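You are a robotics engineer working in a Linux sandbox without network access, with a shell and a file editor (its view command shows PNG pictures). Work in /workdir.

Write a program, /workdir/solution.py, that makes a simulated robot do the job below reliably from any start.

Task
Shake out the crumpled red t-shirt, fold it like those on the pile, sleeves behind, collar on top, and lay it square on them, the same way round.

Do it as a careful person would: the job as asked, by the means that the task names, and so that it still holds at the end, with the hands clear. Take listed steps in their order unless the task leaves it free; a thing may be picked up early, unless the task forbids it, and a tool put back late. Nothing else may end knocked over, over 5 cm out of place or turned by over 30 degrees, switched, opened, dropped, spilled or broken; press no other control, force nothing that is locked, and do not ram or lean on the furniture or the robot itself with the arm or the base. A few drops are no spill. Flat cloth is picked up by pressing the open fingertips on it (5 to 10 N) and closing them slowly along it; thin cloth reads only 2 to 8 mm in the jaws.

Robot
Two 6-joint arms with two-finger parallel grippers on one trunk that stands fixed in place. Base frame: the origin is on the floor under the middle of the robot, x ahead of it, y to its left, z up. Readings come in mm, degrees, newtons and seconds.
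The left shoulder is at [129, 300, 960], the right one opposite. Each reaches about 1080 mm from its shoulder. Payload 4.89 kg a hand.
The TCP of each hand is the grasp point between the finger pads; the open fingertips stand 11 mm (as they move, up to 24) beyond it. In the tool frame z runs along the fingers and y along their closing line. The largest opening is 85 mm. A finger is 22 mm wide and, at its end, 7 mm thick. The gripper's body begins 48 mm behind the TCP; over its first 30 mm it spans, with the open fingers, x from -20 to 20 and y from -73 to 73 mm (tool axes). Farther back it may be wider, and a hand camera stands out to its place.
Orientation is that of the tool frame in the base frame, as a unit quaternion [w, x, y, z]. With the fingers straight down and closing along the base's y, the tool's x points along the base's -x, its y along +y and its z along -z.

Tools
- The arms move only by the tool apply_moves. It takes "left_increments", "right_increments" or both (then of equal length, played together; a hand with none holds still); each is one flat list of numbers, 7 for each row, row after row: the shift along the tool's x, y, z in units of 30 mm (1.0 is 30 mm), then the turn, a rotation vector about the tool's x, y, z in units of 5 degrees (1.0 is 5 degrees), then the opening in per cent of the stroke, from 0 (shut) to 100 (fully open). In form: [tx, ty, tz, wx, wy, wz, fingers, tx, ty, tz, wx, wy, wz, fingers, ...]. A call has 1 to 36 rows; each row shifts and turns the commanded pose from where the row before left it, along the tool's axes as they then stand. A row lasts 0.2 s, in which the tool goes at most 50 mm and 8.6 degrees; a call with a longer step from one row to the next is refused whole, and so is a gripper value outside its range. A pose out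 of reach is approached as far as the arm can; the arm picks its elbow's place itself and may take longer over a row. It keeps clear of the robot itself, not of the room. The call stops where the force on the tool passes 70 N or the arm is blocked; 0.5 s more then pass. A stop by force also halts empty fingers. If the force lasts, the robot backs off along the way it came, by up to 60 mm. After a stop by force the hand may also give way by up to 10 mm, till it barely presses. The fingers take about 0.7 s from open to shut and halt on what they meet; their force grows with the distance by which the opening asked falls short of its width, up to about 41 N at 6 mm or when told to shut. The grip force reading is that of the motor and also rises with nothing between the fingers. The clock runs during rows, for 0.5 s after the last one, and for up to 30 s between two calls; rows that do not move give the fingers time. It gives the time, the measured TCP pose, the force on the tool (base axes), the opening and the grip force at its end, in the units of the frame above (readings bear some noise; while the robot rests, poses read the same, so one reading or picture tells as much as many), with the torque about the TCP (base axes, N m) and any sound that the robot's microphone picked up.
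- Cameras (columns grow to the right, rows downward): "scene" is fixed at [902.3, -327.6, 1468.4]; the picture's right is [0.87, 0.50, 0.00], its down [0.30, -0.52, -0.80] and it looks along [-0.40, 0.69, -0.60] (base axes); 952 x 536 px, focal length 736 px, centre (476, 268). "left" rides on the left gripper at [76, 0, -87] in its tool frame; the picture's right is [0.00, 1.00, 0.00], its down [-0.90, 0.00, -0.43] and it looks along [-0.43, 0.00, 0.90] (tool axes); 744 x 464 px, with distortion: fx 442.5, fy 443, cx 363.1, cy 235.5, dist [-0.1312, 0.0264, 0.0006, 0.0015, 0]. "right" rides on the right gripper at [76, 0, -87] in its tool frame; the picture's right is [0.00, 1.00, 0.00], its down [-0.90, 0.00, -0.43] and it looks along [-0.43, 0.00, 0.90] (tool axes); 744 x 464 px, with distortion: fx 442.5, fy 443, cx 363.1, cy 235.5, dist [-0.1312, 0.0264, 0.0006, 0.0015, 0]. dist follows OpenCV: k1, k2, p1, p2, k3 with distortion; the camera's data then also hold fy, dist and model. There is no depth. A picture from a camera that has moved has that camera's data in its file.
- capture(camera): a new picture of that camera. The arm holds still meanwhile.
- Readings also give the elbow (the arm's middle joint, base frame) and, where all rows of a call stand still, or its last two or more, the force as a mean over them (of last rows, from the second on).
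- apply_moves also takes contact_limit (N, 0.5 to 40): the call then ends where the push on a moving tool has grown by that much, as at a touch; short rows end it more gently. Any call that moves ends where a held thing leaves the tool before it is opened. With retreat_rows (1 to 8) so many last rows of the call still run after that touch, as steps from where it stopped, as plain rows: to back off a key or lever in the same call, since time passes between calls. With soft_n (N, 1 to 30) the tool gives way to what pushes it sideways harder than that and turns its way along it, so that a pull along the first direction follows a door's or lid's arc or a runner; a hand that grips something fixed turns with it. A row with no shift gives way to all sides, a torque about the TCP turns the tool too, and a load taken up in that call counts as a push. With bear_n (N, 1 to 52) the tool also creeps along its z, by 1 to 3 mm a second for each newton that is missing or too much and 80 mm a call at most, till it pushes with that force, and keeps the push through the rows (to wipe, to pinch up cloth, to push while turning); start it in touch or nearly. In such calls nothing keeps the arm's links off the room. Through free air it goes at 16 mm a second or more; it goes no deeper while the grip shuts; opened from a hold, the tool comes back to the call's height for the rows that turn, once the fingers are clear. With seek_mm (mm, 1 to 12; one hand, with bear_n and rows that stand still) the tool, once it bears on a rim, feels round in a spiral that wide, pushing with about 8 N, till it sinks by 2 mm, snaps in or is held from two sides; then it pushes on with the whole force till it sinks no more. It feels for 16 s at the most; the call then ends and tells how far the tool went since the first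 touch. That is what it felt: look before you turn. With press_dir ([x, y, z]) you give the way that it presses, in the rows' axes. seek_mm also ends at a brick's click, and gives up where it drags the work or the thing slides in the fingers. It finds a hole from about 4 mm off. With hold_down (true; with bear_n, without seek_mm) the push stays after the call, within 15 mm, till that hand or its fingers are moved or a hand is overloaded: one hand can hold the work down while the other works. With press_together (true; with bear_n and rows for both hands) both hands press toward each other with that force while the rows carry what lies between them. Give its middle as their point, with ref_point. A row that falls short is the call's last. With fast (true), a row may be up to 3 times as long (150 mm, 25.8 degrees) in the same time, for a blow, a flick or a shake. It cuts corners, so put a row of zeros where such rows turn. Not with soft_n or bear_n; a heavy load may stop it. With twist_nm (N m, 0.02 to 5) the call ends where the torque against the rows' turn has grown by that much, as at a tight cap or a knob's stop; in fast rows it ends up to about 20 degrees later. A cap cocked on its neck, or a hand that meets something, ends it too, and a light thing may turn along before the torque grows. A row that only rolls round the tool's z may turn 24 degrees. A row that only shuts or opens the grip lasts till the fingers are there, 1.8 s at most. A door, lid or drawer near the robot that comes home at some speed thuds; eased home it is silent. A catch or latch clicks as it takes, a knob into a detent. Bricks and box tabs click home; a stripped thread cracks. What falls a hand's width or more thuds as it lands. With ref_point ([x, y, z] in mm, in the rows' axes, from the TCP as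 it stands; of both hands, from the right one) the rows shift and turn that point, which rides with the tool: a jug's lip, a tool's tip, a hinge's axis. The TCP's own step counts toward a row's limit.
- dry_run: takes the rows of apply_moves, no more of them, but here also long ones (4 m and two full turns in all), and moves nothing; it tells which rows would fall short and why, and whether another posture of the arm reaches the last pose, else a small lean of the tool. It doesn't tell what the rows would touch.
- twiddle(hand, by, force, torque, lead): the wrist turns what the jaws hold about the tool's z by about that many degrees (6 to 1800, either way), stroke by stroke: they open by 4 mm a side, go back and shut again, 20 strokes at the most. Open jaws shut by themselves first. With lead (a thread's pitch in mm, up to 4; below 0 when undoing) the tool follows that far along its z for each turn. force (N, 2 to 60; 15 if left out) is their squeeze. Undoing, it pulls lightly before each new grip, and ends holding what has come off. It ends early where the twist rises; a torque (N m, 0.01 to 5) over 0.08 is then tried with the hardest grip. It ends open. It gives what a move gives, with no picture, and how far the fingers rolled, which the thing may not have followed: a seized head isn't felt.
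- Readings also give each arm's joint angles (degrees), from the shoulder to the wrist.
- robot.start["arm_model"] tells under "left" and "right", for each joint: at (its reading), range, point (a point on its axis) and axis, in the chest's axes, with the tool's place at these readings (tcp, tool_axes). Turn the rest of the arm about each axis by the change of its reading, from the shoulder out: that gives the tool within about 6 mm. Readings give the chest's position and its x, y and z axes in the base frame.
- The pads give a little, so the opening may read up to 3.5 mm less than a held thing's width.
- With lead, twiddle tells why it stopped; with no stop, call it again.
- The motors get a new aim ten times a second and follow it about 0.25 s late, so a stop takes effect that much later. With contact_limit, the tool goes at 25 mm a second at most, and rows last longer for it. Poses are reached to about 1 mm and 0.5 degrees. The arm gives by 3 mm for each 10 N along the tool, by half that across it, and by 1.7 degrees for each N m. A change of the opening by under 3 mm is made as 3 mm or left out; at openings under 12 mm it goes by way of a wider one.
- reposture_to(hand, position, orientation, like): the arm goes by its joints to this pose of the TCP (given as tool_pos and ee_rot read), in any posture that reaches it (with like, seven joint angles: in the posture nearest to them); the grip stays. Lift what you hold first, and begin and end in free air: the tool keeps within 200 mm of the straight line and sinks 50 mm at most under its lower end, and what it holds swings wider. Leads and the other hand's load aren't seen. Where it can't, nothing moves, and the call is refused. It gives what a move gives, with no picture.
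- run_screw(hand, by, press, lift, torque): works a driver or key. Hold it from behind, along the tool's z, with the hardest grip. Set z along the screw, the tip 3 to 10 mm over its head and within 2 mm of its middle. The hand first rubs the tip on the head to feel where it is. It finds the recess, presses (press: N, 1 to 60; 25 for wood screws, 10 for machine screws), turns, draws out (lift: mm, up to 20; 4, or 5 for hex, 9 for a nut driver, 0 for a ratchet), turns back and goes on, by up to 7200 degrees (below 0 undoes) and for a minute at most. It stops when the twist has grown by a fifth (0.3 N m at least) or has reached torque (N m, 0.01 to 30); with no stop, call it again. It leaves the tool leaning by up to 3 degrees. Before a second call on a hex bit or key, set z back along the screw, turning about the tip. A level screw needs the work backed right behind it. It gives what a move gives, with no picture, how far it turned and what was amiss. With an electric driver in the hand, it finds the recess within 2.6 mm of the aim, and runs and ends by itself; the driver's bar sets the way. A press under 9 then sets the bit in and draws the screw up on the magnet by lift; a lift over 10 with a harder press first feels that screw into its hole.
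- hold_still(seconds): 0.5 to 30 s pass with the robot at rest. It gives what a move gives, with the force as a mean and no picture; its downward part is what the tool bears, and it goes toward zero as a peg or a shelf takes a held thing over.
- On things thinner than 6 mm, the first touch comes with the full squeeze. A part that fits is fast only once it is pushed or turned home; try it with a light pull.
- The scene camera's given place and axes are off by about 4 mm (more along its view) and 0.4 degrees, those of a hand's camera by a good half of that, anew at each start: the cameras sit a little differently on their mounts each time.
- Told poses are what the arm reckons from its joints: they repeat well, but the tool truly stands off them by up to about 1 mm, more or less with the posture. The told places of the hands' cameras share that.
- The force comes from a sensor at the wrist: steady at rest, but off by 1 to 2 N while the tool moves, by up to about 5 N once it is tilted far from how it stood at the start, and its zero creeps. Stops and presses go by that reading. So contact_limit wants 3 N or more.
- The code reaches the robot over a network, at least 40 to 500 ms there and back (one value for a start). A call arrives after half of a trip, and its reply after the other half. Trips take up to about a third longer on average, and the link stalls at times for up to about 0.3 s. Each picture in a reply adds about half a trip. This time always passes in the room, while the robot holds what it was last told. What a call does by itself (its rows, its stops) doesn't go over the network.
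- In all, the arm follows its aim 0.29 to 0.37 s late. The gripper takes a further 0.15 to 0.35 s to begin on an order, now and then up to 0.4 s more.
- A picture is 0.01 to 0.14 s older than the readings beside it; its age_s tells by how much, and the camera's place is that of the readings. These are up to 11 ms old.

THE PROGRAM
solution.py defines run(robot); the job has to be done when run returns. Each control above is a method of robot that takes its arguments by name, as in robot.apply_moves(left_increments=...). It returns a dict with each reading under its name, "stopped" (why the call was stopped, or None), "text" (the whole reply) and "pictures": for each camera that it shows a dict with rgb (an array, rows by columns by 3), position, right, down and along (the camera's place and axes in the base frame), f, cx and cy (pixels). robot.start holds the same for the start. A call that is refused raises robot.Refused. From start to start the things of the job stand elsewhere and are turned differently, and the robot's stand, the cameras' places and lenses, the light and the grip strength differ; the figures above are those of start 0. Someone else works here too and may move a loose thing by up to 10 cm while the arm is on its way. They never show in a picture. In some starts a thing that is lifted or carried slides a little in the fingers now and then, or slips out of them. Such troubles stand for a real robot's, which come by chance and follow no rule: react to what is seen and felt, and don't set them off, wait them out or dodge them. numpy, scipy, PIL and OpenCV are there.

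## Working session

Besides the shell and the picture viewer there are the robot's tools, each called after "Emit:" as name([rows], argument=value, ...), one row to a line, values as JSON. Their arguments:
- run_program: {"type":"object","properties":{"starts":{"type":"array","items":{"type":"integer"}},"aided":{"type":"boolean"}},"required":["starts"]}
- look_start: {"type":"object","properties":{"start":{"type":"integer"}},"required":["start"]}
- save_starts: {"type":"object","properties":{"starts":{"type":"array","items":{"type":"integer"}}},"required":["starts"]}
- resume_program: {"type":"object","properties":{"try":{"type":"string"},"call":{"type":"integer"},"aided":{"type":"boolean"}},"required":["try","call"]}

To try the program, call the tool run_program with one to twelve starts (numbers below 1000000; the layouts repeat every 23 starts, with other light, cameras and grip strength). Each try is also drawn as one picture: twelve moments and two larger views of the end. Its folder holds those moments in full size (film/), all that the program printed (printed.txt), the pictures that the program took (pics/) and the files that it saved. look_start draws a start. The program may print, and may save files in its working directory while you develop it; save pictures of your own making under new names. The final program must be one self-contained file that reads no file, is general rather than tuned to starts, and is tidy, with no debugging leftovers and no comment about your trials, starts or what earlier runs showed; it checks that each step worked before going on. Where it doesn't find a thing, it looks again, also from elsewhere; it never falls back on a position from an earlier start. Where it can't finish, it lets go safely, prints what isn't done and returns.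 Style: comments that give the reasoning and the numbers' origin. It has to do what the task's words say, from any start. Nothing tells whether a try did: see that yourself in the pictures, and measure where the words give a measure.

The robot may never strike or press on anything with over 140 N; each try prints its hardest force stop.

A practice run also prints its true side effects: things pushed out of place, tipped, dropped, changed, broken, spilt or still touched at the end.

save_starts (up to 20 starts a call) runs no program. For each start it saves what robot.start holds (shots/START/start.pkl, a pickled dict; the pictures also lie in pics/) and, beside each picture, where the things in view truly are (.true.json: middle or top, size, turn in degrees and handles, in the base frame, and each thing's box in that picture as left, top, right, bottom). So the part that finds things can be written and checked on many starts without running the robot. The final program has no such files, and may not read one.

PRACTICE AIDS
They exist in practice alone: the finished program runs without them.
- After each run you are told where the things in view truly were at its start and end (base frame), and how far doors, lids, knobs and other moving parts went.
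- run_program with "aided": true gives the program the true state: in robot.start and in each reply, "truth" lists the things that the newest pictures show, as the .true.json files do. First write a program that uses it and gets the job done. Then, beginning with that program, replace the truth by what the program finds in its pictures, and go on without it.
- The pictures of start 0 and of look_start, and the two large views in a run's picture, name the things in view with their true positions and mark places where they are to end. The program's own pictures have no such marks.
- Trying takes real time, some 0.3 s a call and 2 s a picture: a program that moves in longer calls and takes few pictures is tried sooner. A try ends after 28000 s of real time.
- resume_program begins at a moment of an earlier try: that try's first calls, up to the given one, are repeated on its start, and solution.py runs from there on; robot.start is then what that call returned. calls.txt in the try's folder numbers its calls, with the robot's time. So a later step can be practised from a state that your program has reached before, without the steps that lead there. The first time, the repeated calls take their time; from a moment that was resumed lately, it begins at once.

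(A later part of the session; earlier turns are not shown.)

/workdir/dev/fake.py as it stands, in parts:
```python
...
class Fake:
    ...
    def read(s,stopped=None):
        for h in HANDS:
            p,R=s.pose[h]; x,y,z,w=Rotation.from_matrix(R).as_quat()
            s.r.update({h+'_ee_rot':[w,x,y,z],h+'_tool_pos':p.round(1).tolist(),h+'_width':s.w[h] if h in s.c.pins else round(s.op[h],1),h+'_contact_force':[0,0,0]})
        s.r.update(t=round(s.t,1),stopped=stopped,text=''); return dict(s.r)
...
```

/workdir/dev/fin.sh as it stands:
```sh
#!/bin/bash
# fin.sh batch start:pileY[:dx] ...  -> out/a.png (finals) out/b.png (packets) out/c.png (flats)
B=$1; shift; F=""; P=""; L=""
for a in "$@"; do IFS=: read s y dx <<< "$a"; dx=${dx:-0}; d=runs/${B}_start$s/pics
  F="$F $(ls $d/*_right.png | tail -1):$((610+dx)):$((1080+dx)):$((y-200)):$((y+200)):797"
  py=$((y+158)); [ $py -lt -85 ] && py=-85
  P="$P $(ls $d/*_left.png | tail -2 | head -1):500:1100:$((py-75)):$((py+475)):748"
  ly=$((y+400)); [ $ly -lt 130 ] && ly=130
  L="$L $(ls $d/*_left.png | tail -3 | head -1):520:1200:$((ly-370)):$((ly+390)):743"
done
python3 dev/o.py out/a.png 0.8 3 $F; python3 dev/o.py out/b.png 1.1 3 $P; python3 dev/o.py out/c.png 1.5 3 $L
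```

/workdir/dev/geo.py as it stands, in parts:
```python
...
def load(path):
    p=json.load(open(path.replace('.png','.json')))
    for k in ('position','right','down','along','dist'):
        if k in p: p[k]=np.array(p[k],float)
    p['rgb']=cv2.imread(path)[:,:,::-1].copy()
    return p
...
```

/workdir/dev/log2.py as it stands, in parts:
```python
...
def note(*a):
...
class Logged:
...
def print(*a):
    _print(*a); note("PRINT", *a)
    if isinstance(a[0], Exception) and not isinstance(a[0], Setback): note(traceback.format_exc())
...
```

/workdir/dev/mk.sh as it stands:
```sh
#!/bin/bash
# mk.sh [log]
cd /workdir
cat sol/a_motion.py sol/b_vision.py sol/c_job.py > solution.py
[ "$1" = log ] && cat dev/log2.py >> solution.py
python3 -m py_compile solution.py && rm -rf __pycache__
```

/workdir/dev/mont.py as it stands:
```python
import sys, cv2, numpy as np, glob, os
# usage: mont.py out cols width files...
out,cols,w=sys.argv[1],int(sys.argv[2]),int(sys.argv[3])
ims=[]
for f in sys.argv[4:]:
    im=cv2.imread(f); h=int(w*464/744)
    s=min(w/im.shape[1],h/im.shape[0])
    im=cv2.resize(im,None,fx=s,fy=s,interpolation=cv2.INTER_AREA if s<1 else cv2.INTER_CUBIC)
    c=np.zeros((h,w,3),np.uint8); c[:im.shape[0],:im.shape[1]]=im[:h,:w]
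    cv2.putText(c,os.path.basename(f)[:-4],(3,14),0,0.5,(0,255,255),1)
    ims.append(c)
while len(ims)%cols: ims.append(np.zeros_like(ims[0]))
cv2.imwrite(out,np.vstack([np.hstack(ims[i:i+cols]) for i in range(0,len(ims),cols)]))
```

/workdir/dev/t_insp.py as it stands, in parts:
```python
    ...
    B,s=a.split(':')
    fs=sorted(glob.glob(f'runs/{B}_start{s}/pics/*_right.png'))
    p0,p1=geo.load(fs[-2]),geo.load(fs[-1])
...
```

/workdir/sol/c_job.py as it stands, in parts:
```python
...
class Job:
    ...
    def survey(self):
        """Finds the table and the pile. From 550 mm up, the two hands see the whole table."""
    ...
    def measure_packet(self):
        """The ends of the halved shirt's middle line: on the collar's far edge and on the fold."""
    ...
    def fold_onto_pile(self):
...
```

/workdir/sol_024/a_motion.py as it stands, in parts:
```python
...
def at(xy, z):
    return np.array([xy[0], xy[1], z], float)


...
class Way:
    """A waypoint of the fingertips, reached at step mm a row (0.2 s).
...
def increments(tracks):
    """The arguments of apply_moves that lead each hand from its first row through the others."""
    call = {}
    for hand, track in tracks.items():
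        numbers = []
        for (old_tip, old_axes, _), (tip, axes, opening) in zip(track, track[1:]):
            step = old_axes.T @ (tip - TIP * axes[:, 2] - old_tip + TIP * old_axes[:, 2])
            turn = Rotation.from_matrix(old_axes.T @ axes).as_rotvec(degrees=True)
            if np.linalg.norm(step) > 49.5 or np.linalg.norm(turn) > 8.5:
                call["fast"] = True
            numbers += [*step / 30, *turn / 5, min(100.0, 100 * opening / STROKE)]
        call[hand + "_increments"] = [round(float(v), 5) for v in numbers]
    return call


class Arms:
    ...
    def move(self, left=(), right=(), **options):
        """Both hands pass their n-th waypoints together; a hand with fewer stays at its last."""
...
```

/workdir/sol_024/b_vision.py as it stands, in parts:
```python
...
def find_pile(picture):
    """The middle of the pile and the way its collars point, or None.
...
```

```bash
cd /workdir && dev/fin.sh 026 48:-233 52:-283 55:-233 58:-233 59:-183 61:-333 && cp out/a.png out/a1.png && cp out/b.png out/b1.png && cp out/c.png out/c1.png && dev/fin.sh 026 63:-333 97:-283:50 76:-133 64:-233 65:-233; python3 dev/edges.py 026 48 52 55 58 59 61 63 97 76 64 65
```

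```text
48 pile [ 844. -236.] L0 [137 134 134 136 139 141 141] R0 [-140 -138 -137 -137 -139 -138 -138]
    left out [ 7  8  4 -2 -2  0  2]  right out [ 1  0  7  9 10 11 11]  far out [12 17  5  6  1]
52 pile [ 845. -285.] L0 [138 135 135 137 139 141 142] R0 [-140 -139 -137 -137 -138 -137 -137]
    left out [-1  0 12 12 -4 -4 -5]  right out [-4 -4 -4 -4 -4 -4 -5]  far out [  8  10  -6  -2 -13]
55 pile [ 842. -238.] L0 [137 134 133 134 138 139 140] R0 [-139 -138 -136 -136 -138 -137 -137]
    left out [ 0 -2 -3 -3 -5 -4 -4]  right out [ 0  3  9 11  9 11 11]  far out [-5 -3  0 10  6]
58 pile [ 848. -232.] L0 [135 132 133 136 139 142 143] R0 [-141 -139 -137 -136 -137 -136 -135]
    left out [ 4 12  7  7  5  0  0]  right out [-4 -5  1  5  5  6  8]  far out [18 20 -1  2  0]
59 pile [ 845. -182.] L0 [136 134 134 136 139 141 142] R0 [-141 -139 -137 -137 -138 -137 -137]
    left out [11 11  7  5  1  4  7]  right out [-4 -5 -1  0  0  1  0]  far out [10 14  4  5  0]
61 pile [ 843. -331.] L0 [139 137 135 137 138 140 140] R0 [-140 -139 -138 -137 -139 -138 -138]
    left out [ 3  5 -1 -3 -4  0  2]  right out [-4 -5  0  4  2  0 -1]  far out [ 7 13 -8 -1 -4]
63 pile [ 844. -336.] L0 [141 139 138 139 141 142 143] R0 [-140 -139 -137 -137 -139 -138 -138]
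    left out [ 4  1 -1  0  4  7  7]  right out [18  5 13 15  9  8  6]  far out [ 3  6  1  5 -3]
97 pile [ 894. -285.] L0 [138 135 135 137 138 140 141] R0 [-140 -138 -137 -137 -139 -137 -138]
    left out [ 1  4 -2 -1  2  3  4]  right out [-4  2  6  7  4  7  7]  far out [14 20 11 17 15]
76 pile [ 845. -137.] L0 [135 133 133 135 139 141 142] R0 [-141 -139 -137 -137 -138 -136 -137]
    left out [ 1  2 -4 -3 -4 -4 -5]  right out [-4  1  7  8  9 12 10]  far out [ 7 15 12 19 15]
64 pile [ 849. -230.] L0 [136 134 134 136 139 141 142] R0 [-141 -139 -138 -137 -138 -137 -137]
    left out [5 9 6 5 1 0 1]  right out [-5 -3  0  2  2  3  3]  far out [17 16  2  9  6]
65 pile [ 845. -236.] L0 [137 134 134 137 140 143 143] R0 [-141 -139 -137 -136 -137 -136 -136]
    left out [ 1  4  4  2 -2 -1 -1]  right out [-5  0  4  7  8 10  8]  far out [17 21  8 17 10]
```

View /workdir/out/a1.png

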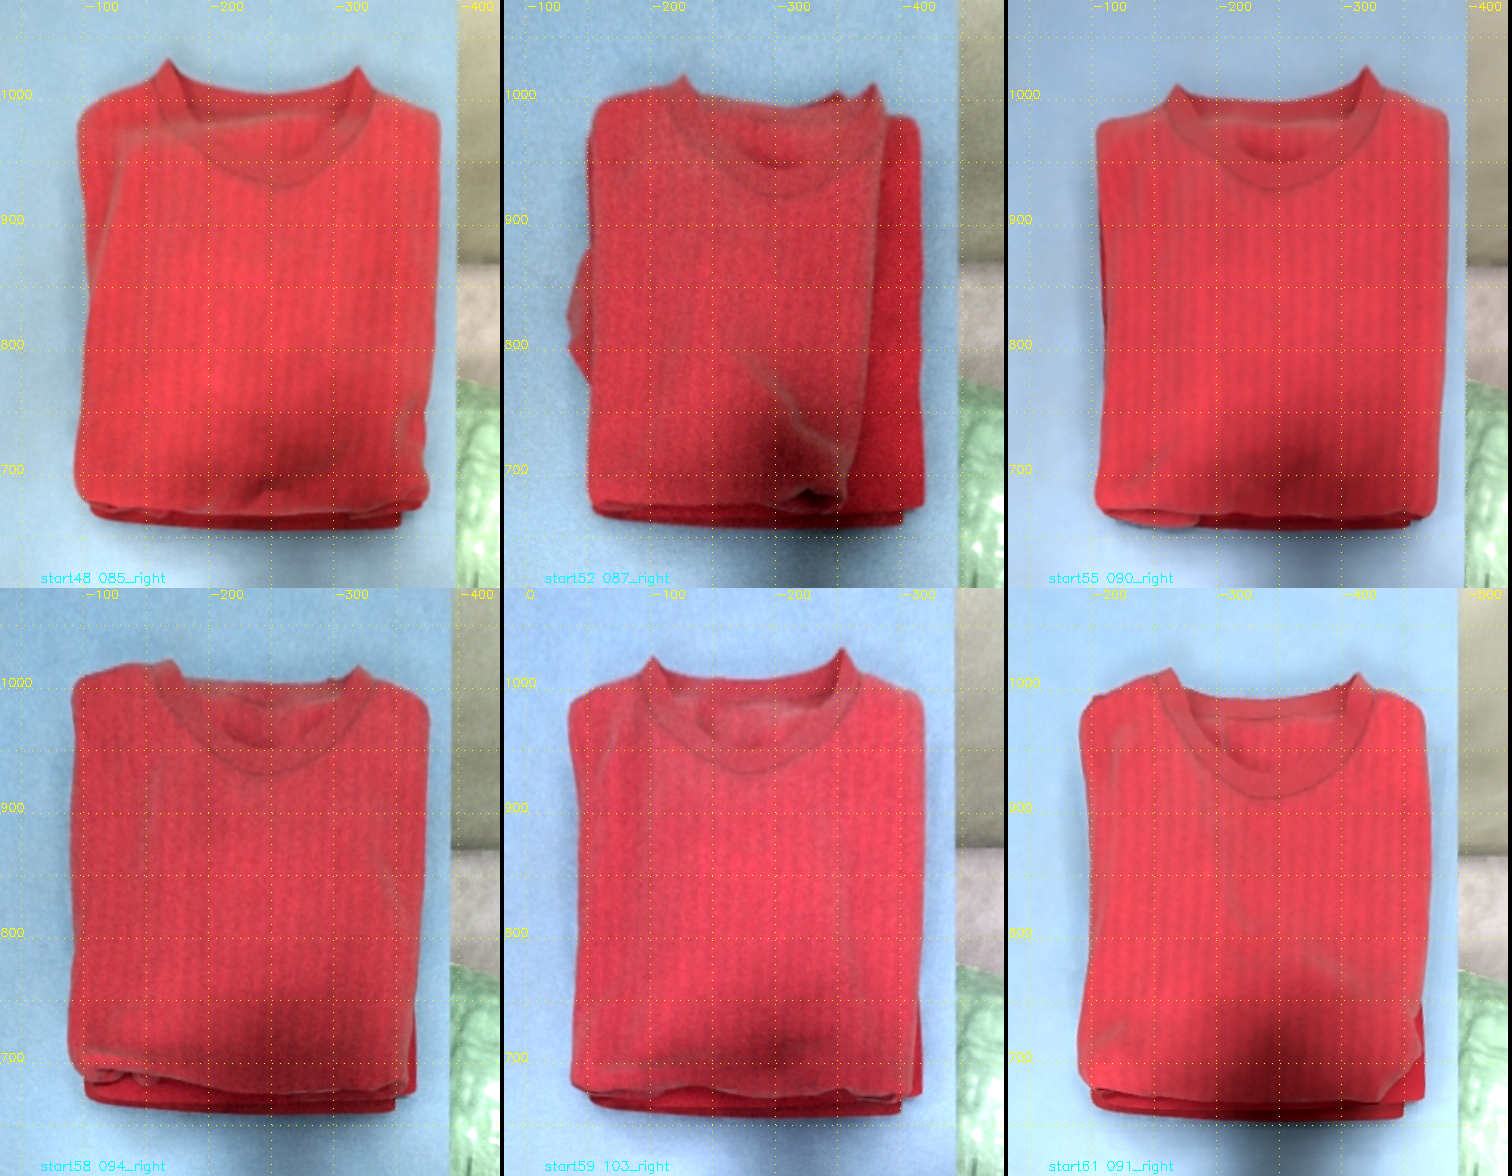

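View /workdir/out/a.png

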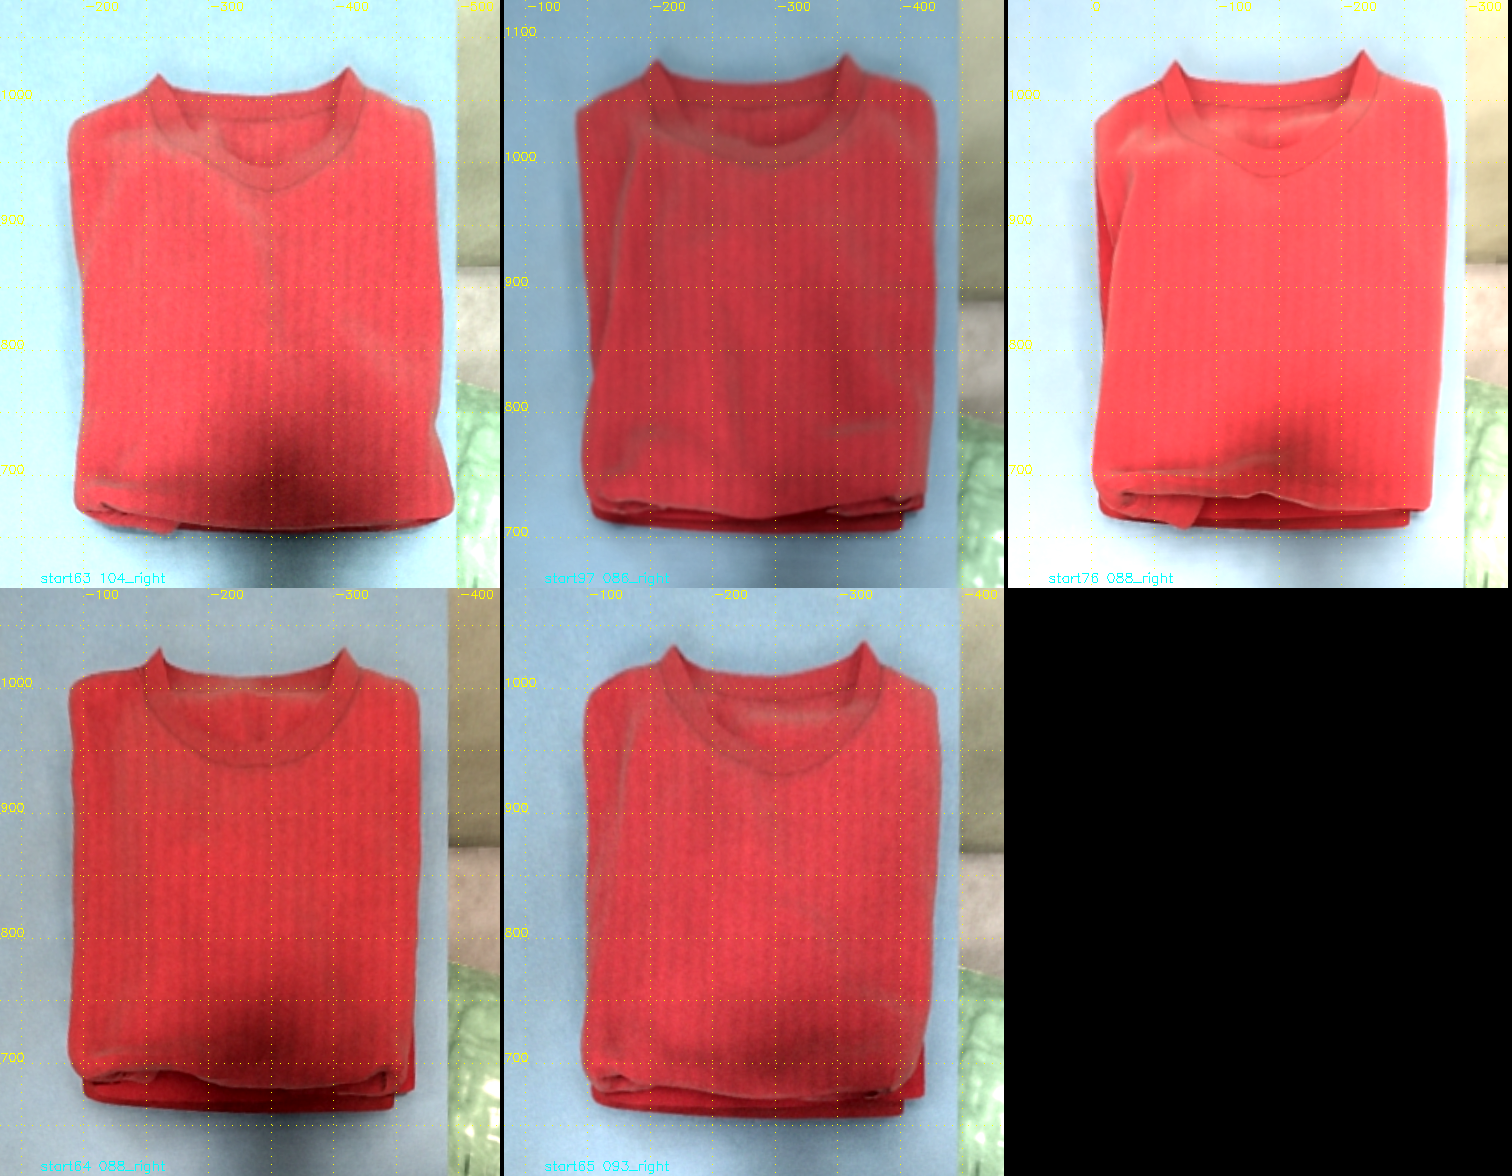

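View /workdir/runs/026_start52/film.png

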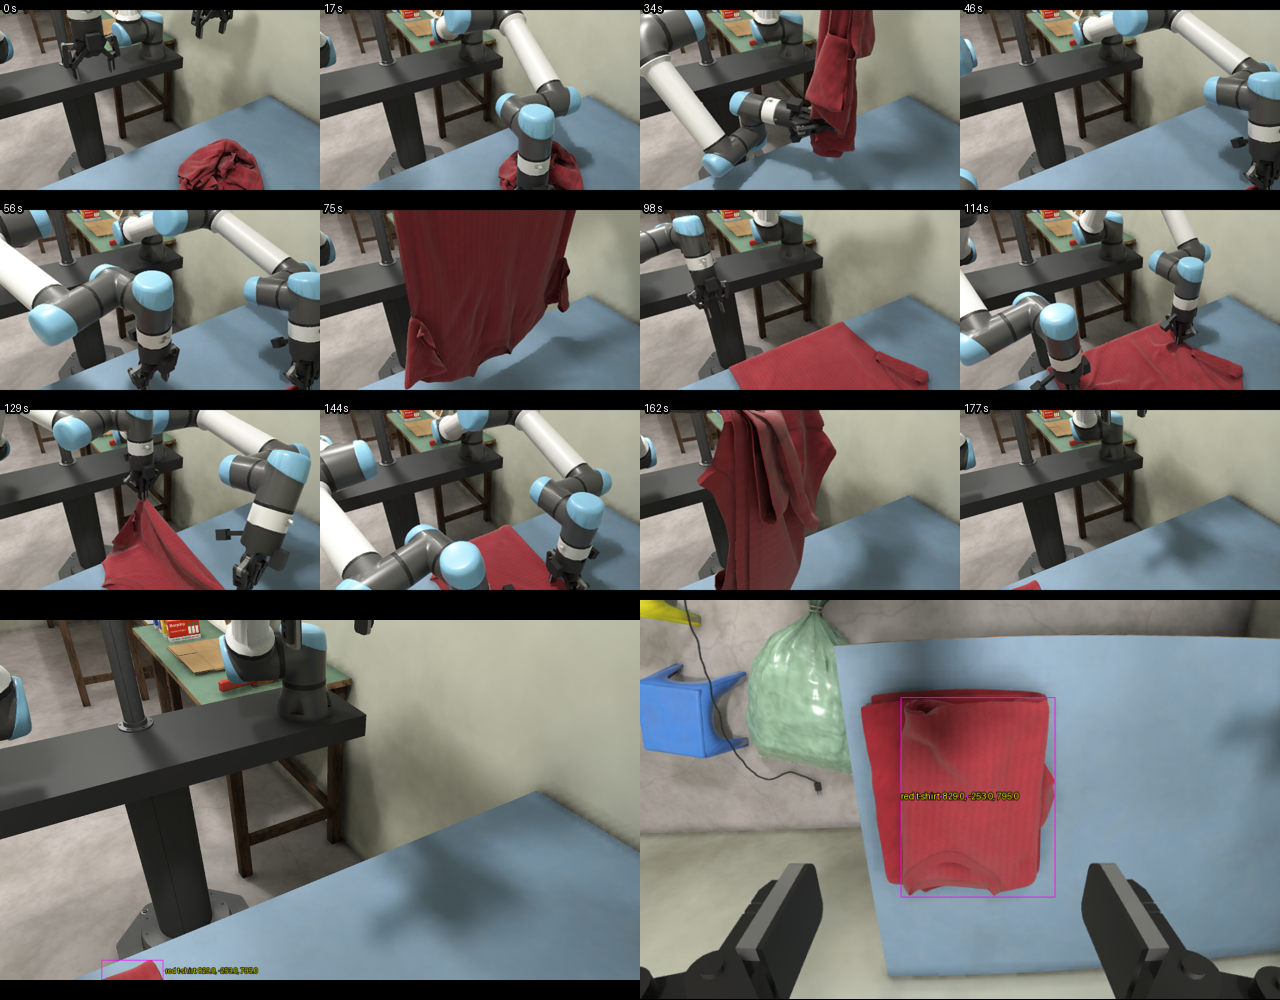

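View /workdir/out/b1.png

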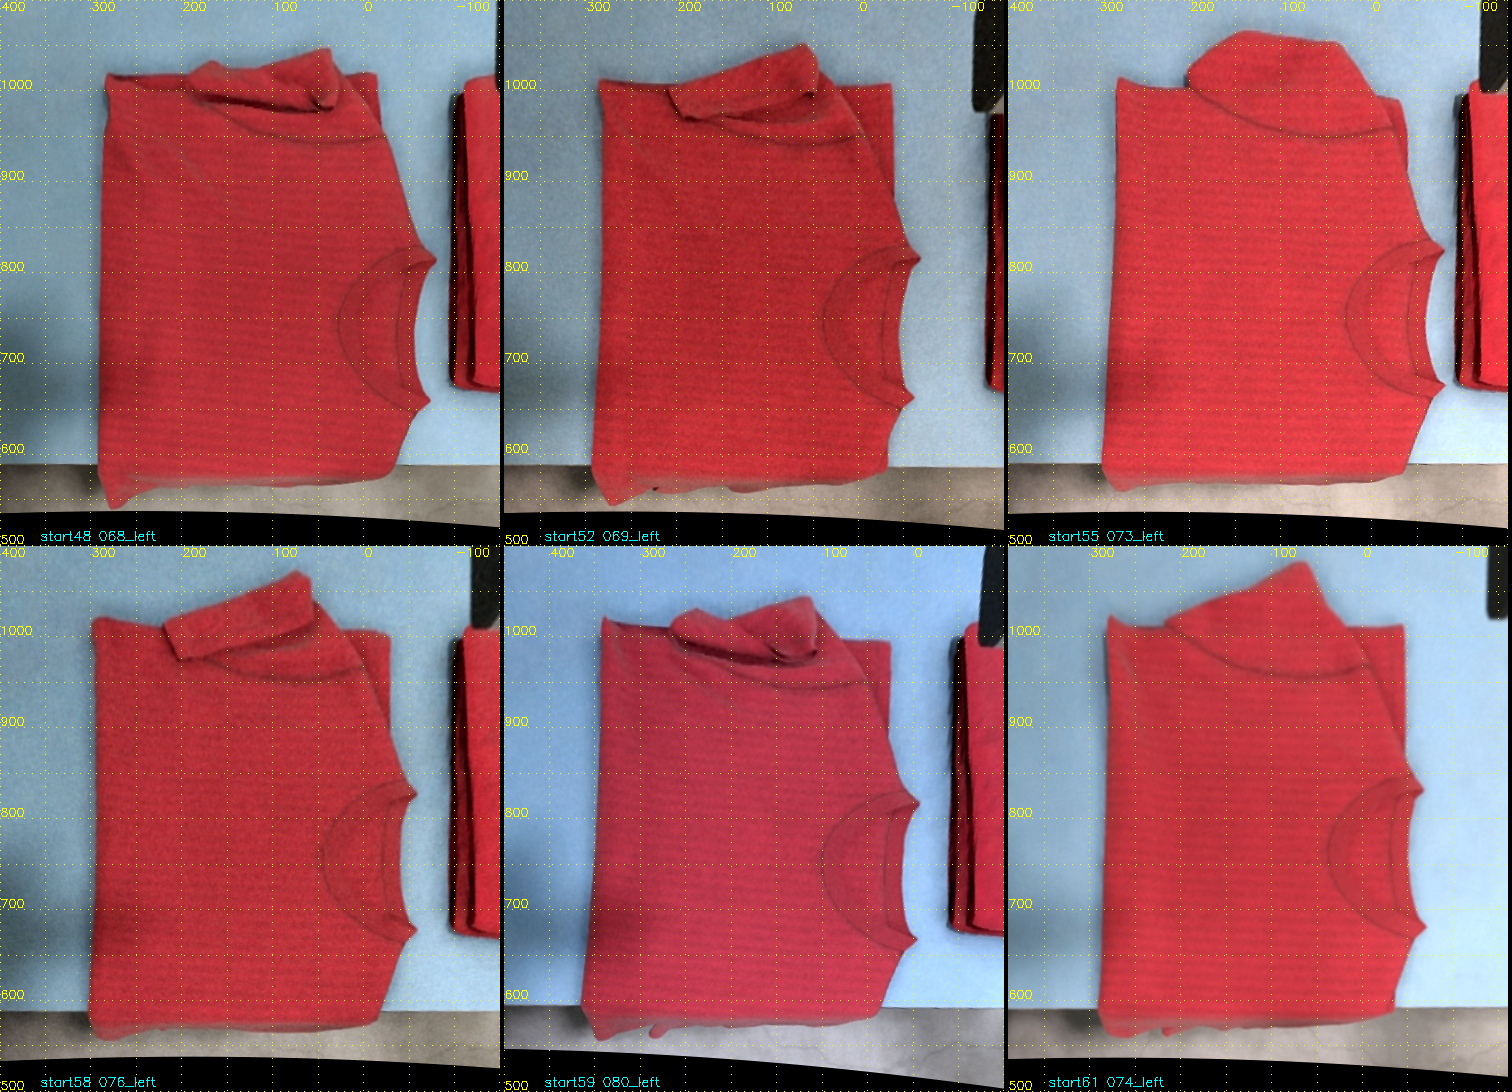

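```bash
cd /workdir && tail -18 runs/026_start52/calls.txt | tr '\n' ';'; echo; tail -18 runs/026_start48/calls.txt | tr '\n' ';'; echo; tail -18 runs/025_start50/calls.txt | tr '\n' ';'; echo; echo; head -70 runs/026_start66/calls.txt | tr '\n' ';' | sed 's/apply_moves/m/g'; echo; ls runs/026_start66/pics/*.png | xargs -n1 basename | tr '\n' ' '
```

```text
48 131.0 s apply_moves;49 132.9 s apply_moves;50 136.4 s apply_moves;51 136.7 s capture;52 137.1 s capture;53 141.6 s apply_moves;54 144.0 s apply_moves;55 146.5 s apply_moves;56 153.0 s apply_moves;57 154.9 s apply_moves;58 159.1 s apply_moves;59 162.0 s apply_moves;60 163.6 s apply_moves;61 170.0 s apply_moves;62 172.8 s apply_moves;63 176.0 s apply_moves;64 176.3 s capture;65 176.7 s capture;
48 125.1 s apply_moves;49 126.9 s apply_moves;50 130.4 s apply_moves;51 130.4 s capture;52 130.6 s capture;53 134.9 s apply_moves;54 137.2 s apply_moves;55 139.5 s apply_moves;56 145.9 s apply_moves;57 147.5 s apply_moves;58 151.7 s apply_moves;59 154.0 s apply_moves;60 158.2 s apply_moves;61 161.5 s apply_moves;62 163.4 s apply_moves;63 166.3 s apply_moves;64 166.4 s capture;65 166.6 s capture;
48 122.9 s apply_moves;49 124.7 s apply_moves;50 127.2 s apply_moves;51 127.3 s capture;52 127.5 s capture;53 130.9 s apply_moves;54 133.1 s apply_moves;55 135.5 s apply_moves;56 138.7 s apply_moves;57 140.3 s apply_moves;58 144.9 s apply_moves;59 147.3 s apply_moves;60 151.6 s apply_moves;61 154.9 s apply_moves;62 157.6 s apply_moves;63 160.6 s apply_moves;64 160.8 s capture;65 161.0 s capture;

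1 1.5 s m;2 1.5 s capture;3 1.6 s capture;4 4.1 s m;5 4.2 s capture;6 5.6 s m;7 7.8 s m;8 14.9 s m;9 18.6 s m;10 20.9 s m;11 23.6 s m;12 26.1 s m;13 26.2 s capture;14 26.3 s capture;15 29.2 s m;16 29.2 s capture;17 32.7 s m;18 32.8 s capture;19 32.9 s capture;20 35.9 s m;21 36.0 s capture;22 37.4 s m;23 39.5 s m;24 46.5 s m;25 51.2 s m;26 52.8 s m;27 54.8 s m;28 65.5 s m;29 69.0 s m;30 70.5 s m;31 75.9 s m;32 78.8 s m;33 80.3 s m;34 81.9 s m;35 82.0 s capture;36 83.2 s m;37 83.2 s capture;38 87.7 s m;39 89.4 s m;40 91.3 s m;41 98.5 s m;42 101.7 s m;43 103.2 s m;44 108.6 s m;45 111.7 s m;46 113.2 s m;47 114.8 s m;48 114.9 s capture;49 115.9 s m;50 116.0 s capture;51 119.0 s m;52 120.6 s m;53 128.9 s m;54 131.6 s m;55 133.8 s m;56 133.8 s capture;57 133.9 s capture;58 136.6 s m;59 136.7 s capture;60 138.1 s m;61 140.2 s m;62 147.5 s m;63 152.1 s m;64 153.7 s m;65 155.7 s m;66 157.8 s m;67 159.8 s m;68 163.1 s m;69 166.2 s m;70 167.7 s m;
000_left.png 000_right.png 000_scene.png 002_left.png 003_right.png 005_left.png 017_left.png 018_right.png 020_left.png 023_left.png 024_right.png 026_left.png 046_right.png 048_right.png 063_right.png 065_right.png 072_left.png 073_right.png 076_left.png 096_right.png 098_right.png 112_right.png 114_right.png 121_left.png 122_right.png 124_left.png 143_right.png 145_right.png 158_right.png 160_right.png 167_left.png 168_right.png 170_left.png 188_right.png 190_right.png 203_right.png 205_right.png 219_left.png 222_left.png 223_right.png 228_left.png 229_right.png 231_left.png 246_right.png 248_right.png 260_right.png 262_right.png 
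```

```bash
cd /workdir && cp -r sol sol_026 && cp solution.py final_026.py && cat > solution.py <<'E'
def run(robot):
    print(robot.start["stopped"])
    print("\n".join(l[:300] for l in robot.start["text"].split("\n") if "joint" not in l and "chest" not in l and "elbow" not in l))
E
d=runs/026_start66/pics; python3 dev/mont.py out/a.png 3 500 $d/002_left.png $d/005_left.png $d/017_left.png $d/020_left.png $d/023_left.png $d/026_left.png $d/046_right.png $d/063_right.png $d/072_left.png $d/076_left.png $d/096_right.png $d/112_right.png
```

```text
(no output)
```

View /workdir/out/a.png

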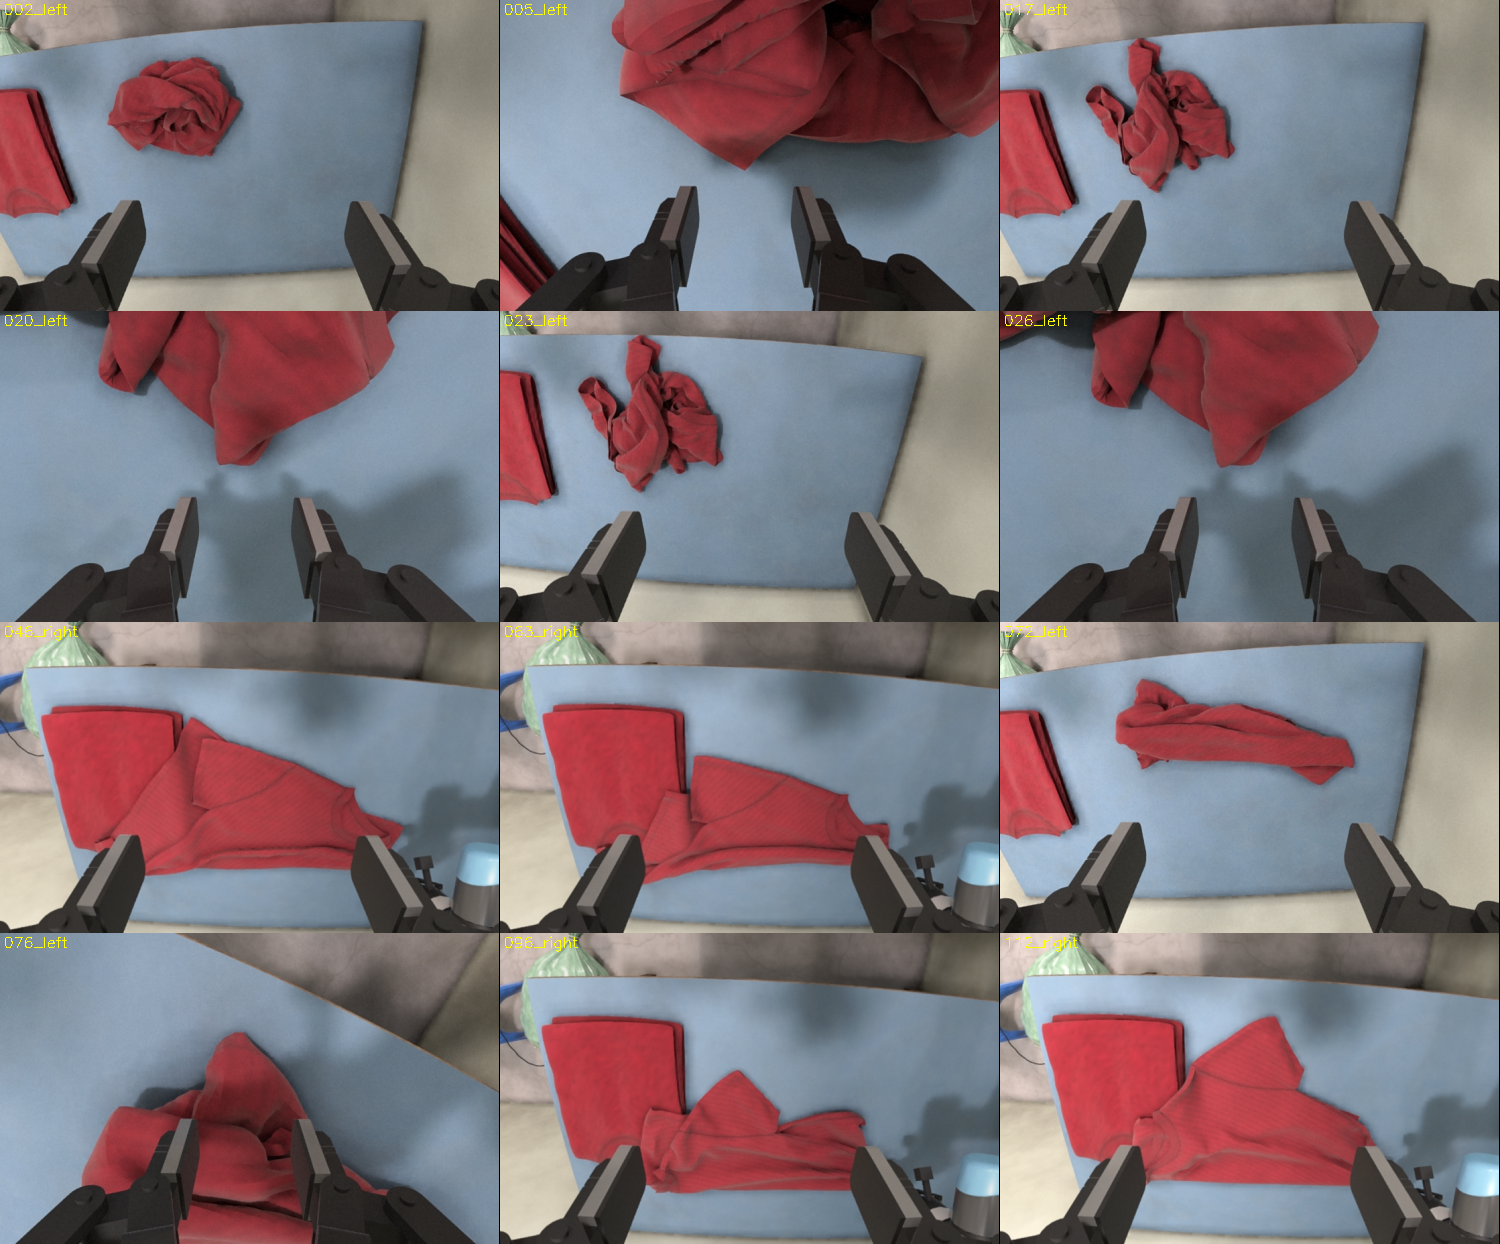

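Emit:
resume_program(try="026_start66", call=9)

```text
start 66: the program ran to its end; ended at 19 s after 0 calls; force stops 0; side effects: none; picture: runs/027_start66/film.png
truly, at the start (base frame, mm): red t-shirt middle [743.0, 140.0, 774.0], its own corners (two of the hem, then the upper outer ends) [[845.0, 33.0, 742.0], [870.0, 201.0, 742.0], [754.0, 120.0, 777.0], [678.0, 39.0, 789.0]], the middle of its top edge [759.0, 193.0, 802.0], 15% lying open
truly, at the end (base frame, mm): red t-shirt middle [781.0, 99.0, 771.0], its own corners (two of the hem, then the upper outer ends) [[974.0, 44.0, 748.0], [686.0, -55.0, 755.0], [899.0, 140.0, 749.0], [630.0, 95.0, 741.0]], the middle of its top edge [752.0, 197.0, 769.0], 20% lying open
stopped in row 14 (left hand): the held thing left the tool; the commanded pose is now the measured one
t: 18.6
left_tool_pos: [750.0, 102.6, 1484.8]
left_ee_rot: [0.39, 0.075, 0.907, -0.137]
left_contact_force: [0.8, 1.3, -0.4]
left_wrist_torque: [-0.14, 0.0, -0.19]
left_width: 0.0
left_grasp_force: 13.7
right_tool_pos: [502.0, -123.3, 1053.6]
right_ee_rot: [0.677, -0.208, 0.676, 0.206]
right_contact_force: [4.4, 0.9, -0.9]
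right_wrist_torque: [0.13, -0.11, 0.31]
right_width: 85.1
right_grasp_force: 0.0
stopped in row 14 (left hand): the held thing left the tool; the commanded pose is now the measured one
```

```bash
cd /workdir && cp final_026.py solution.py; grep -h -i "short\|broke\|could not\|blocked\|not reach" runs/0{09,10,11,12,13,14,15,16,17,18,19,20,21,22,23}_*/log.txt 2>/dev/null | sed 's/.*\] \(stopped\|row\)/\1/' | cut -c1-420 | head -30; echo; cat runs/016_start28/printed.txt | cut -c1-400 | head; grep -n "PRINT" -B3 runs/016_start28/log.txt | cut -c1-400 | head -20
```

```text
[58 t=142.8 r=1342 n=12] view L [700,-34,914] 85.2 [-2,1,-1] R [907,-94,918] 85.2 [0,-1,-0]  right hand out of reach, approached as far as the arm can: row 2 (row 2: joint 3 at its end (1 is at the shoulder); short by 8.0 mm and 14.0 degrees)
[37 t=110.2 r=4437 n=20] fold_in_half/tighten L [930,110,1422] 3.6 [-2,3,-0] R [569,78,1433] 4.3 [2,-1,0]  left hand out of reach, approached as far as the arm can: row 16 (row 16: joint 3 at its end (1 is at the shoulder); short by 4.0 mm and 0.0 degrees)
[37 t=103.4 r=4061 n=20] fold_in_half/tighten L [927,105,1422] 4.0 [-2,-0,-1] R [572,75,1434] 2.8 [2,-0,-0]  left hand out of reach, approached as far as the arm can: row 15 (row 15: joint 3 at its end (1 is at the shoulder); short by 4.0 mm and 0.0 degrees)
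[41 t=112.2 r=4281 n=20] fold_in_half/tighten L [949,80,1414] 3.2 [2,-3,4] R [552,52,1428] 4.7 [2,-0,-1]  left hand out of reach, approached as far as the arm can: row 16 (row 16: joint 3 at its end (1 is at the shoulder); short by 3.0 mm and 0.0 degrees)
[45 t=118.4 r=4516 n=21] fold_in_half/pair L [946,-62,1369] 3.2 [3,-3,4] R [558,-110,1387] 4.7 [2,0,-0]  left hand out of reach, approached as far as the arm can: row 6 (row 6: joint 3 at its end (1 is at the shoulder); short by 31.0 mm and 4.0 degrees)
[35 t=100.7 r=3428 n=20] fold_in_half/tighten L [901,93,1437] 2.4 [-3,1,-2] R [598,62,1442] 3.6 [3,1,-0]  left hand out of reach, approached as far as the arm can: row 18 (row 18: joint 3 at its end (1 is at the shoulder); short by 4.0 mm and 0.0 degrees)
PRINT the controller broke the call off; the robot may have moved
Refused: the controller broke the call off; the robot may have moved

the controller broke the call off; the robot may have moved
the second hem corner does not show
Not done: the shirt is not folded.
61-[40 t=112.8 r=3972 n=6] fold_in_half/carry L [759,343,1215] 3.2 [-50,60,-20] R [756,-83,1216] 3.6 [-2,1,-1] 
62-[41 t=116.1 r=4196 n=8] fold_in_half/shake L [760,343,1215] 3.2 [-30,-30,30] R [756,-83,1214] 3.6 [-2,1,-0] 
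63-[42 t=119.4 r=4406 n=11] fold_in_half/carry L [961,-69,1200] 3.2 [1,2,0] R [552,-85,1215] 3.6 [30,0,-20] 
64:PRINT the controller broke the call off; the robot may have moved
--
131-  67 pic right
132-[68 t=196.0 r=7169 n=1] take_second_corner/look L [1012,350,831] 3.2 [-0,1,2] R [558,58,1174] 85.2 [20,-10,50] 
133-  69 pic right
134:PRINT the second hem corner does not show
--
163-[96 t=275.7 r=9335 n=5] shake_out/let_go L [510,328,878] 40.4 [0,30,80] R [496,-66,878] 40.0 [-1,0,1] 
164-[97 t=278.7 r=9341 n=5] put_down/let_go L [509,328,958] 40.4 [-1,1,1] R [484,-68,958] 40.8 [-1,1,1] 
165-[98 t=280.5 r=9347 n=4] put_down L [570,560,1224] 40.4 [70,0,0] R [564,-299,1224] 40.8 [-1,0,0] 
166:PRINT Not done: the shirt is not folded.
```

```bash
cd /workdir && cat > dev/t_52.py <<'E'
import sys, glob; sys.path.insert(0,'dev')
import geo, numpy as np
exec(open('final_026.py').read())
d='runs/026_start52/pics/'
class J(Job):
    def __init__(s): pass
    def look(s,**k): return [geo.load(d+'069_left.png'),geo.load(sorted(glob.glob(d+'*_right.png'))[-2])]
j=J(); j.front=590.; j.pile=find_pile(geo.load(d+'003_right.png')); j.packet=np.array([765,-85+45.])
print(repr(j.measure_packet()),repr(j.pile))
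E
python3 dev/t_52.py; cat dev/resume.py; grep -v "capture\|apply_moves" runs/016_start28/calls.txt | head; sed -n 40,47p runs/016_start28/calls.txt; grep -l hold_still runs/02*/calls.txt
```

```text
(array([747.29904192, -45.43861791]), array([761.31790417, 284.96885371])) (array([ 845.25511336, -284.82116407]), array([ 0.99999708, -0.00241219]))


# ---- development: begin at the last fold, with pictures on the way
TOPVIEW = False
def snap(self, name, cameras):
    note("SNAP", name, *[v for h in HANDS for v in (h, "x", self.arms.axes(h)[:, 0], "z", self.arms.axes(h)[:, 2])])
    for camera in cameras: self.arms.picture(camera)
_carry = Job.carry
count = [0]
def carry(self, path, span, *a, **k):
    count[0] += 1
    if count[0] == 2 and TOPVIEW:
        _carry(self, [path[0], ((680, 60, 1260), 60, 100, wish(z=-3 * EZ))], span, *a, **k); snap(self, "top", ("scene", "left", "right"))
        path = path[1:]
    _carry(self, path, span, *a, **k)
    if count[0] in (2, 3): snap(self, "turn", ("scene", "left"))
Job.carry = carry
def work(self):
    self.survey()
    self.packet = np.array([765, max(self.pile[0][1] + PILE_WIDTH / 2 + 22, -85) + 45])
    self.fold_onto_pile()
    self.inspect()
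Job.work = work
40 112.8 s apply_moves
41 116.1 s apply_moves
42 119.4 s apply_moves
43 127.9 s apply_moves
44 130.2 s apply_moves
45 138.4 s apply_moves
46 139.7 s apply_moves
47 142.2 s apply_moves
```

```bash
cd /workdir && grep -n "broke the call" -A5 runs/016_start28/log.txt | cut -c1-200 | head; grep -l hold_still runs/*/calls.txt | head -3; grep -l "hold_still" runs/*/solution.py | head -5; tail -1 runs/016_start28/calls.txt; grep "^\[\|pic" runs/016_start28/log.txt | tail -1 | cut -c1-100
```

```text
64:PRINT the controller broke the call off; the robot may have moved
65-Traceback (most recent call last):
66-  File "solution.py", line 943, in work
67-    step, misses = step(), 0
68-                   ~~~~^^
69-  File "solution.py", line 815, in fold_in_half
--
95:Refused: the controller broke the call off; the robot may have moved
96-
97-[43 t=127.9 r=5095 n=5] put_down/let_go L [976,299,773] 3.2 [40,30,80] R [561,270,863] 40.4 [70,-50,70] 
runs/004_start0/calls.txt
runs/005_start0/calls.txt
runs/006_start0/calls.txt
runs/004_start0/solution.py
runs/005_start0/solution.py
runs/006_start0/solution.py
runs/007_start1/solution.py
runs/007_start12/solution.py
98 280.5 s apply_moves
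[98 t=280.5 r=9347 n=4] put_down L [570,560,1224] 40.4 [70,0,0] R [564,-299,1224] 40.8 [-1,0,0] 
```

```bash
cd /workdir && dev/mk.sh log && cat >> solution.py <<'E'


def work(self):
    self.survey()
    self.look(left=(650, 160, 1260), right=(630, -270, 1270))
    self.pile = (np.array([845.25511336, -284.82116407]), np.array([0.99999708, -0.00241219]))
    self.measure_packet = lambda: (np.array([747.29904192, -45.43861791]), np.array([761.31790417, 284.96885371]))
    def pinch(spots, *a):
        self.arms.opening.update({hand: 0.0 for hand in spots})
        self.arms.move(**{hand: [Way(at(place, 900), 2 * wishes, 60, level=True)] for hand, (place, wishes) in spots.items()})
    self.pinch = pinch
    self.fold_onto_pile()
Job.work = work
_show = Logged.show
def show(s, r, n):
    note("     J", r["left_joint angles"], r["right_joint angles"])
    return _show(s, r, n)
Logged.show = show
E
```

```text
(no output)
```

Emit:
resume_program(try="026_start52", call=1)

```text
start 52: the program ran to its end; ended at 29 s after 13 calls; force stops 0; side effects: none; picture: runs/028_start52/film.png
truly, at the start (base frame, mm): red t-shirt middle [822.0, 235.0, 774.0], its own corners (two of the hem, then the upper outer ends) [[929.0, 133.0, 742.0], [945.0, 302.0, 742.0], [833.0, 216.0, 777.0], [762.0, 131.0, 790.0]], the middle of its top edge [834.0, 289.0, 802.0], 15% lying open
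truly, at the end (base frame, mm): red t-shirt middle [822.0, 235.0, 774.0], its own corners (two of the hem, then the upper outer ends) [[929.0, 133.0, 742.0], [945.0, 302.0, 742.0], [833.0, 216.0, 777.0], [762.0, 131.0, 790.0]], the middle of its top edge [834.0, 289.0, 802.0], 15% lying open; folded red t-shirt middle [851.0, -283.0, 769.0], turned -89.0 degrees; folded red t-shirt middle [857.0, -278.0, 749.0], turned -91.0 degrees
Not done: the shirt is not folded.
```

```bash
cd /workdir && cp final_026.py solution.py; cut -c1-420 runs/028_start52/log.txt
```

```text
     J (-1.5 20.4 0.0 39.5 59.9 89.8 -5.7) (8.5 22.7 0.0 35.8 58.1 90.2 10.2)
[1 t=2.8 r=2 n=1] survey/look L [651,300,1314] 85.1 [0,0,-50] R [630,-200,1314] 85.1 [0,40,-10] 
  2 pic left
  3 pic right
     fit_line ([831,-420] [100,-1] 1.6)
     find_neckline (1.7 [1014,-279])
     find_pile ([845,-284] [100,-1])
     J (11.8 25.7 0.0 36.3 62.2 90.0 10.1) (1.7 16.6 0.0 47.6 64.1 90.3 2.2)
[4 t=5.5 r=8 n=2] look L [650,160,1285] 85.1 [40,-50,40] R [630,-270,1295] 85.1 [10,50,40] 
  5 pic left
  6 pic right
     J (2.9 57.7 0.0 35.2 93.0 89.5 -91.8) (13.4 67.7 0.0 19.5 92.5 71.3 107.2)
[7 t=9.9 r=16 n=12] fold_onto_pile/pinch L [903,242,925] 0.0 [40,-10,40] R [892,-4,922] 0.0 [0,1,2] 
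     J (2.7 57.9 0.0 37.9 95.8 89.5 -91.5) (18.2 65.5 0.0 26.3 101.5 88.7 111.4)
[8 t=11.3 r=17 n=1] fold_onto_pile/carry/carry L [903,245,904] 0.0 [-30,-70,0] R [889,-1,902] 0.0 [10,-50,-30] 
     J (14.8 46.9 0.0 1.5 73.1 81.4 -26.6) (4.3 42.2 0.0 30.0 119.5 59.1 49.7)
[9 t=15.2 r=23 n=18] fold_onto_pile/carry/carry L [785,52,1334] 0.0 [40,60,-20] R [917,-96,1327] 0.0 [1,0,1]  left hand out of reach, approached as far as the arm can: row 14 (row 14: joint 3 at its end (1 is at the shoulder); short by 16.0 mm and 11.0 degrees)
     J (14.8 45.9 0.0 3.6 74.0 81.3 -26.7) (4.2 42.1 0.0 30.5 120.2 58.8 49.9)
[10 t=18.1 r=26 n=8] fold_onto_pile/shake L [784,53,1335] 0.0 [40,60,20] R [918,-97,1327] 0.0 [1,-1,1] 
     J (14.4 45.3 0.0 4.9 73.7 78.4 -21.8) (2.7 42.1 0.0 32.1 122.2 53.9 47.4)
[11 t=19.5 r=29 n=26] fold_onto_pile/carry/carry L [779,47,1332] 0.0 [20,40,-10] R [920,-102,1325] 0.0 [70,-40,70]  left hand out of reach, approached as far as the arm can: row 1 (row 1: joint 3 at its end (1 is at the shoulder); short by 4.0 mm and 3.0 degrees)
     J (20.7 56.4 0.0 75.2 156.8 45.2 33.8) (15.2 73.1 0.0 26.0 107.7 118.9 12.3)
[12 t=25.7 r=36 n=25] fold_onto_pile/carry/carry L [711,-151,821] 0.0 [-1,1,-1] R [948,-161,827] 0.0 [-0,-2,-1] 
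     J (17.4 47.0 0.0 80.7 149.8 44.0 29.4) (17.0 69.8 0.0 21.0 98.5 119.1 14.4)
[13 t=28.5 r=39 n=5] fold_onto_pile/let_go L [709,-106,891] 30.1 [-2,1,-1] R [933,-136,905] 30.1 [-0,-1,-1] 
PRINT Not done: the shirt is not folded.
```

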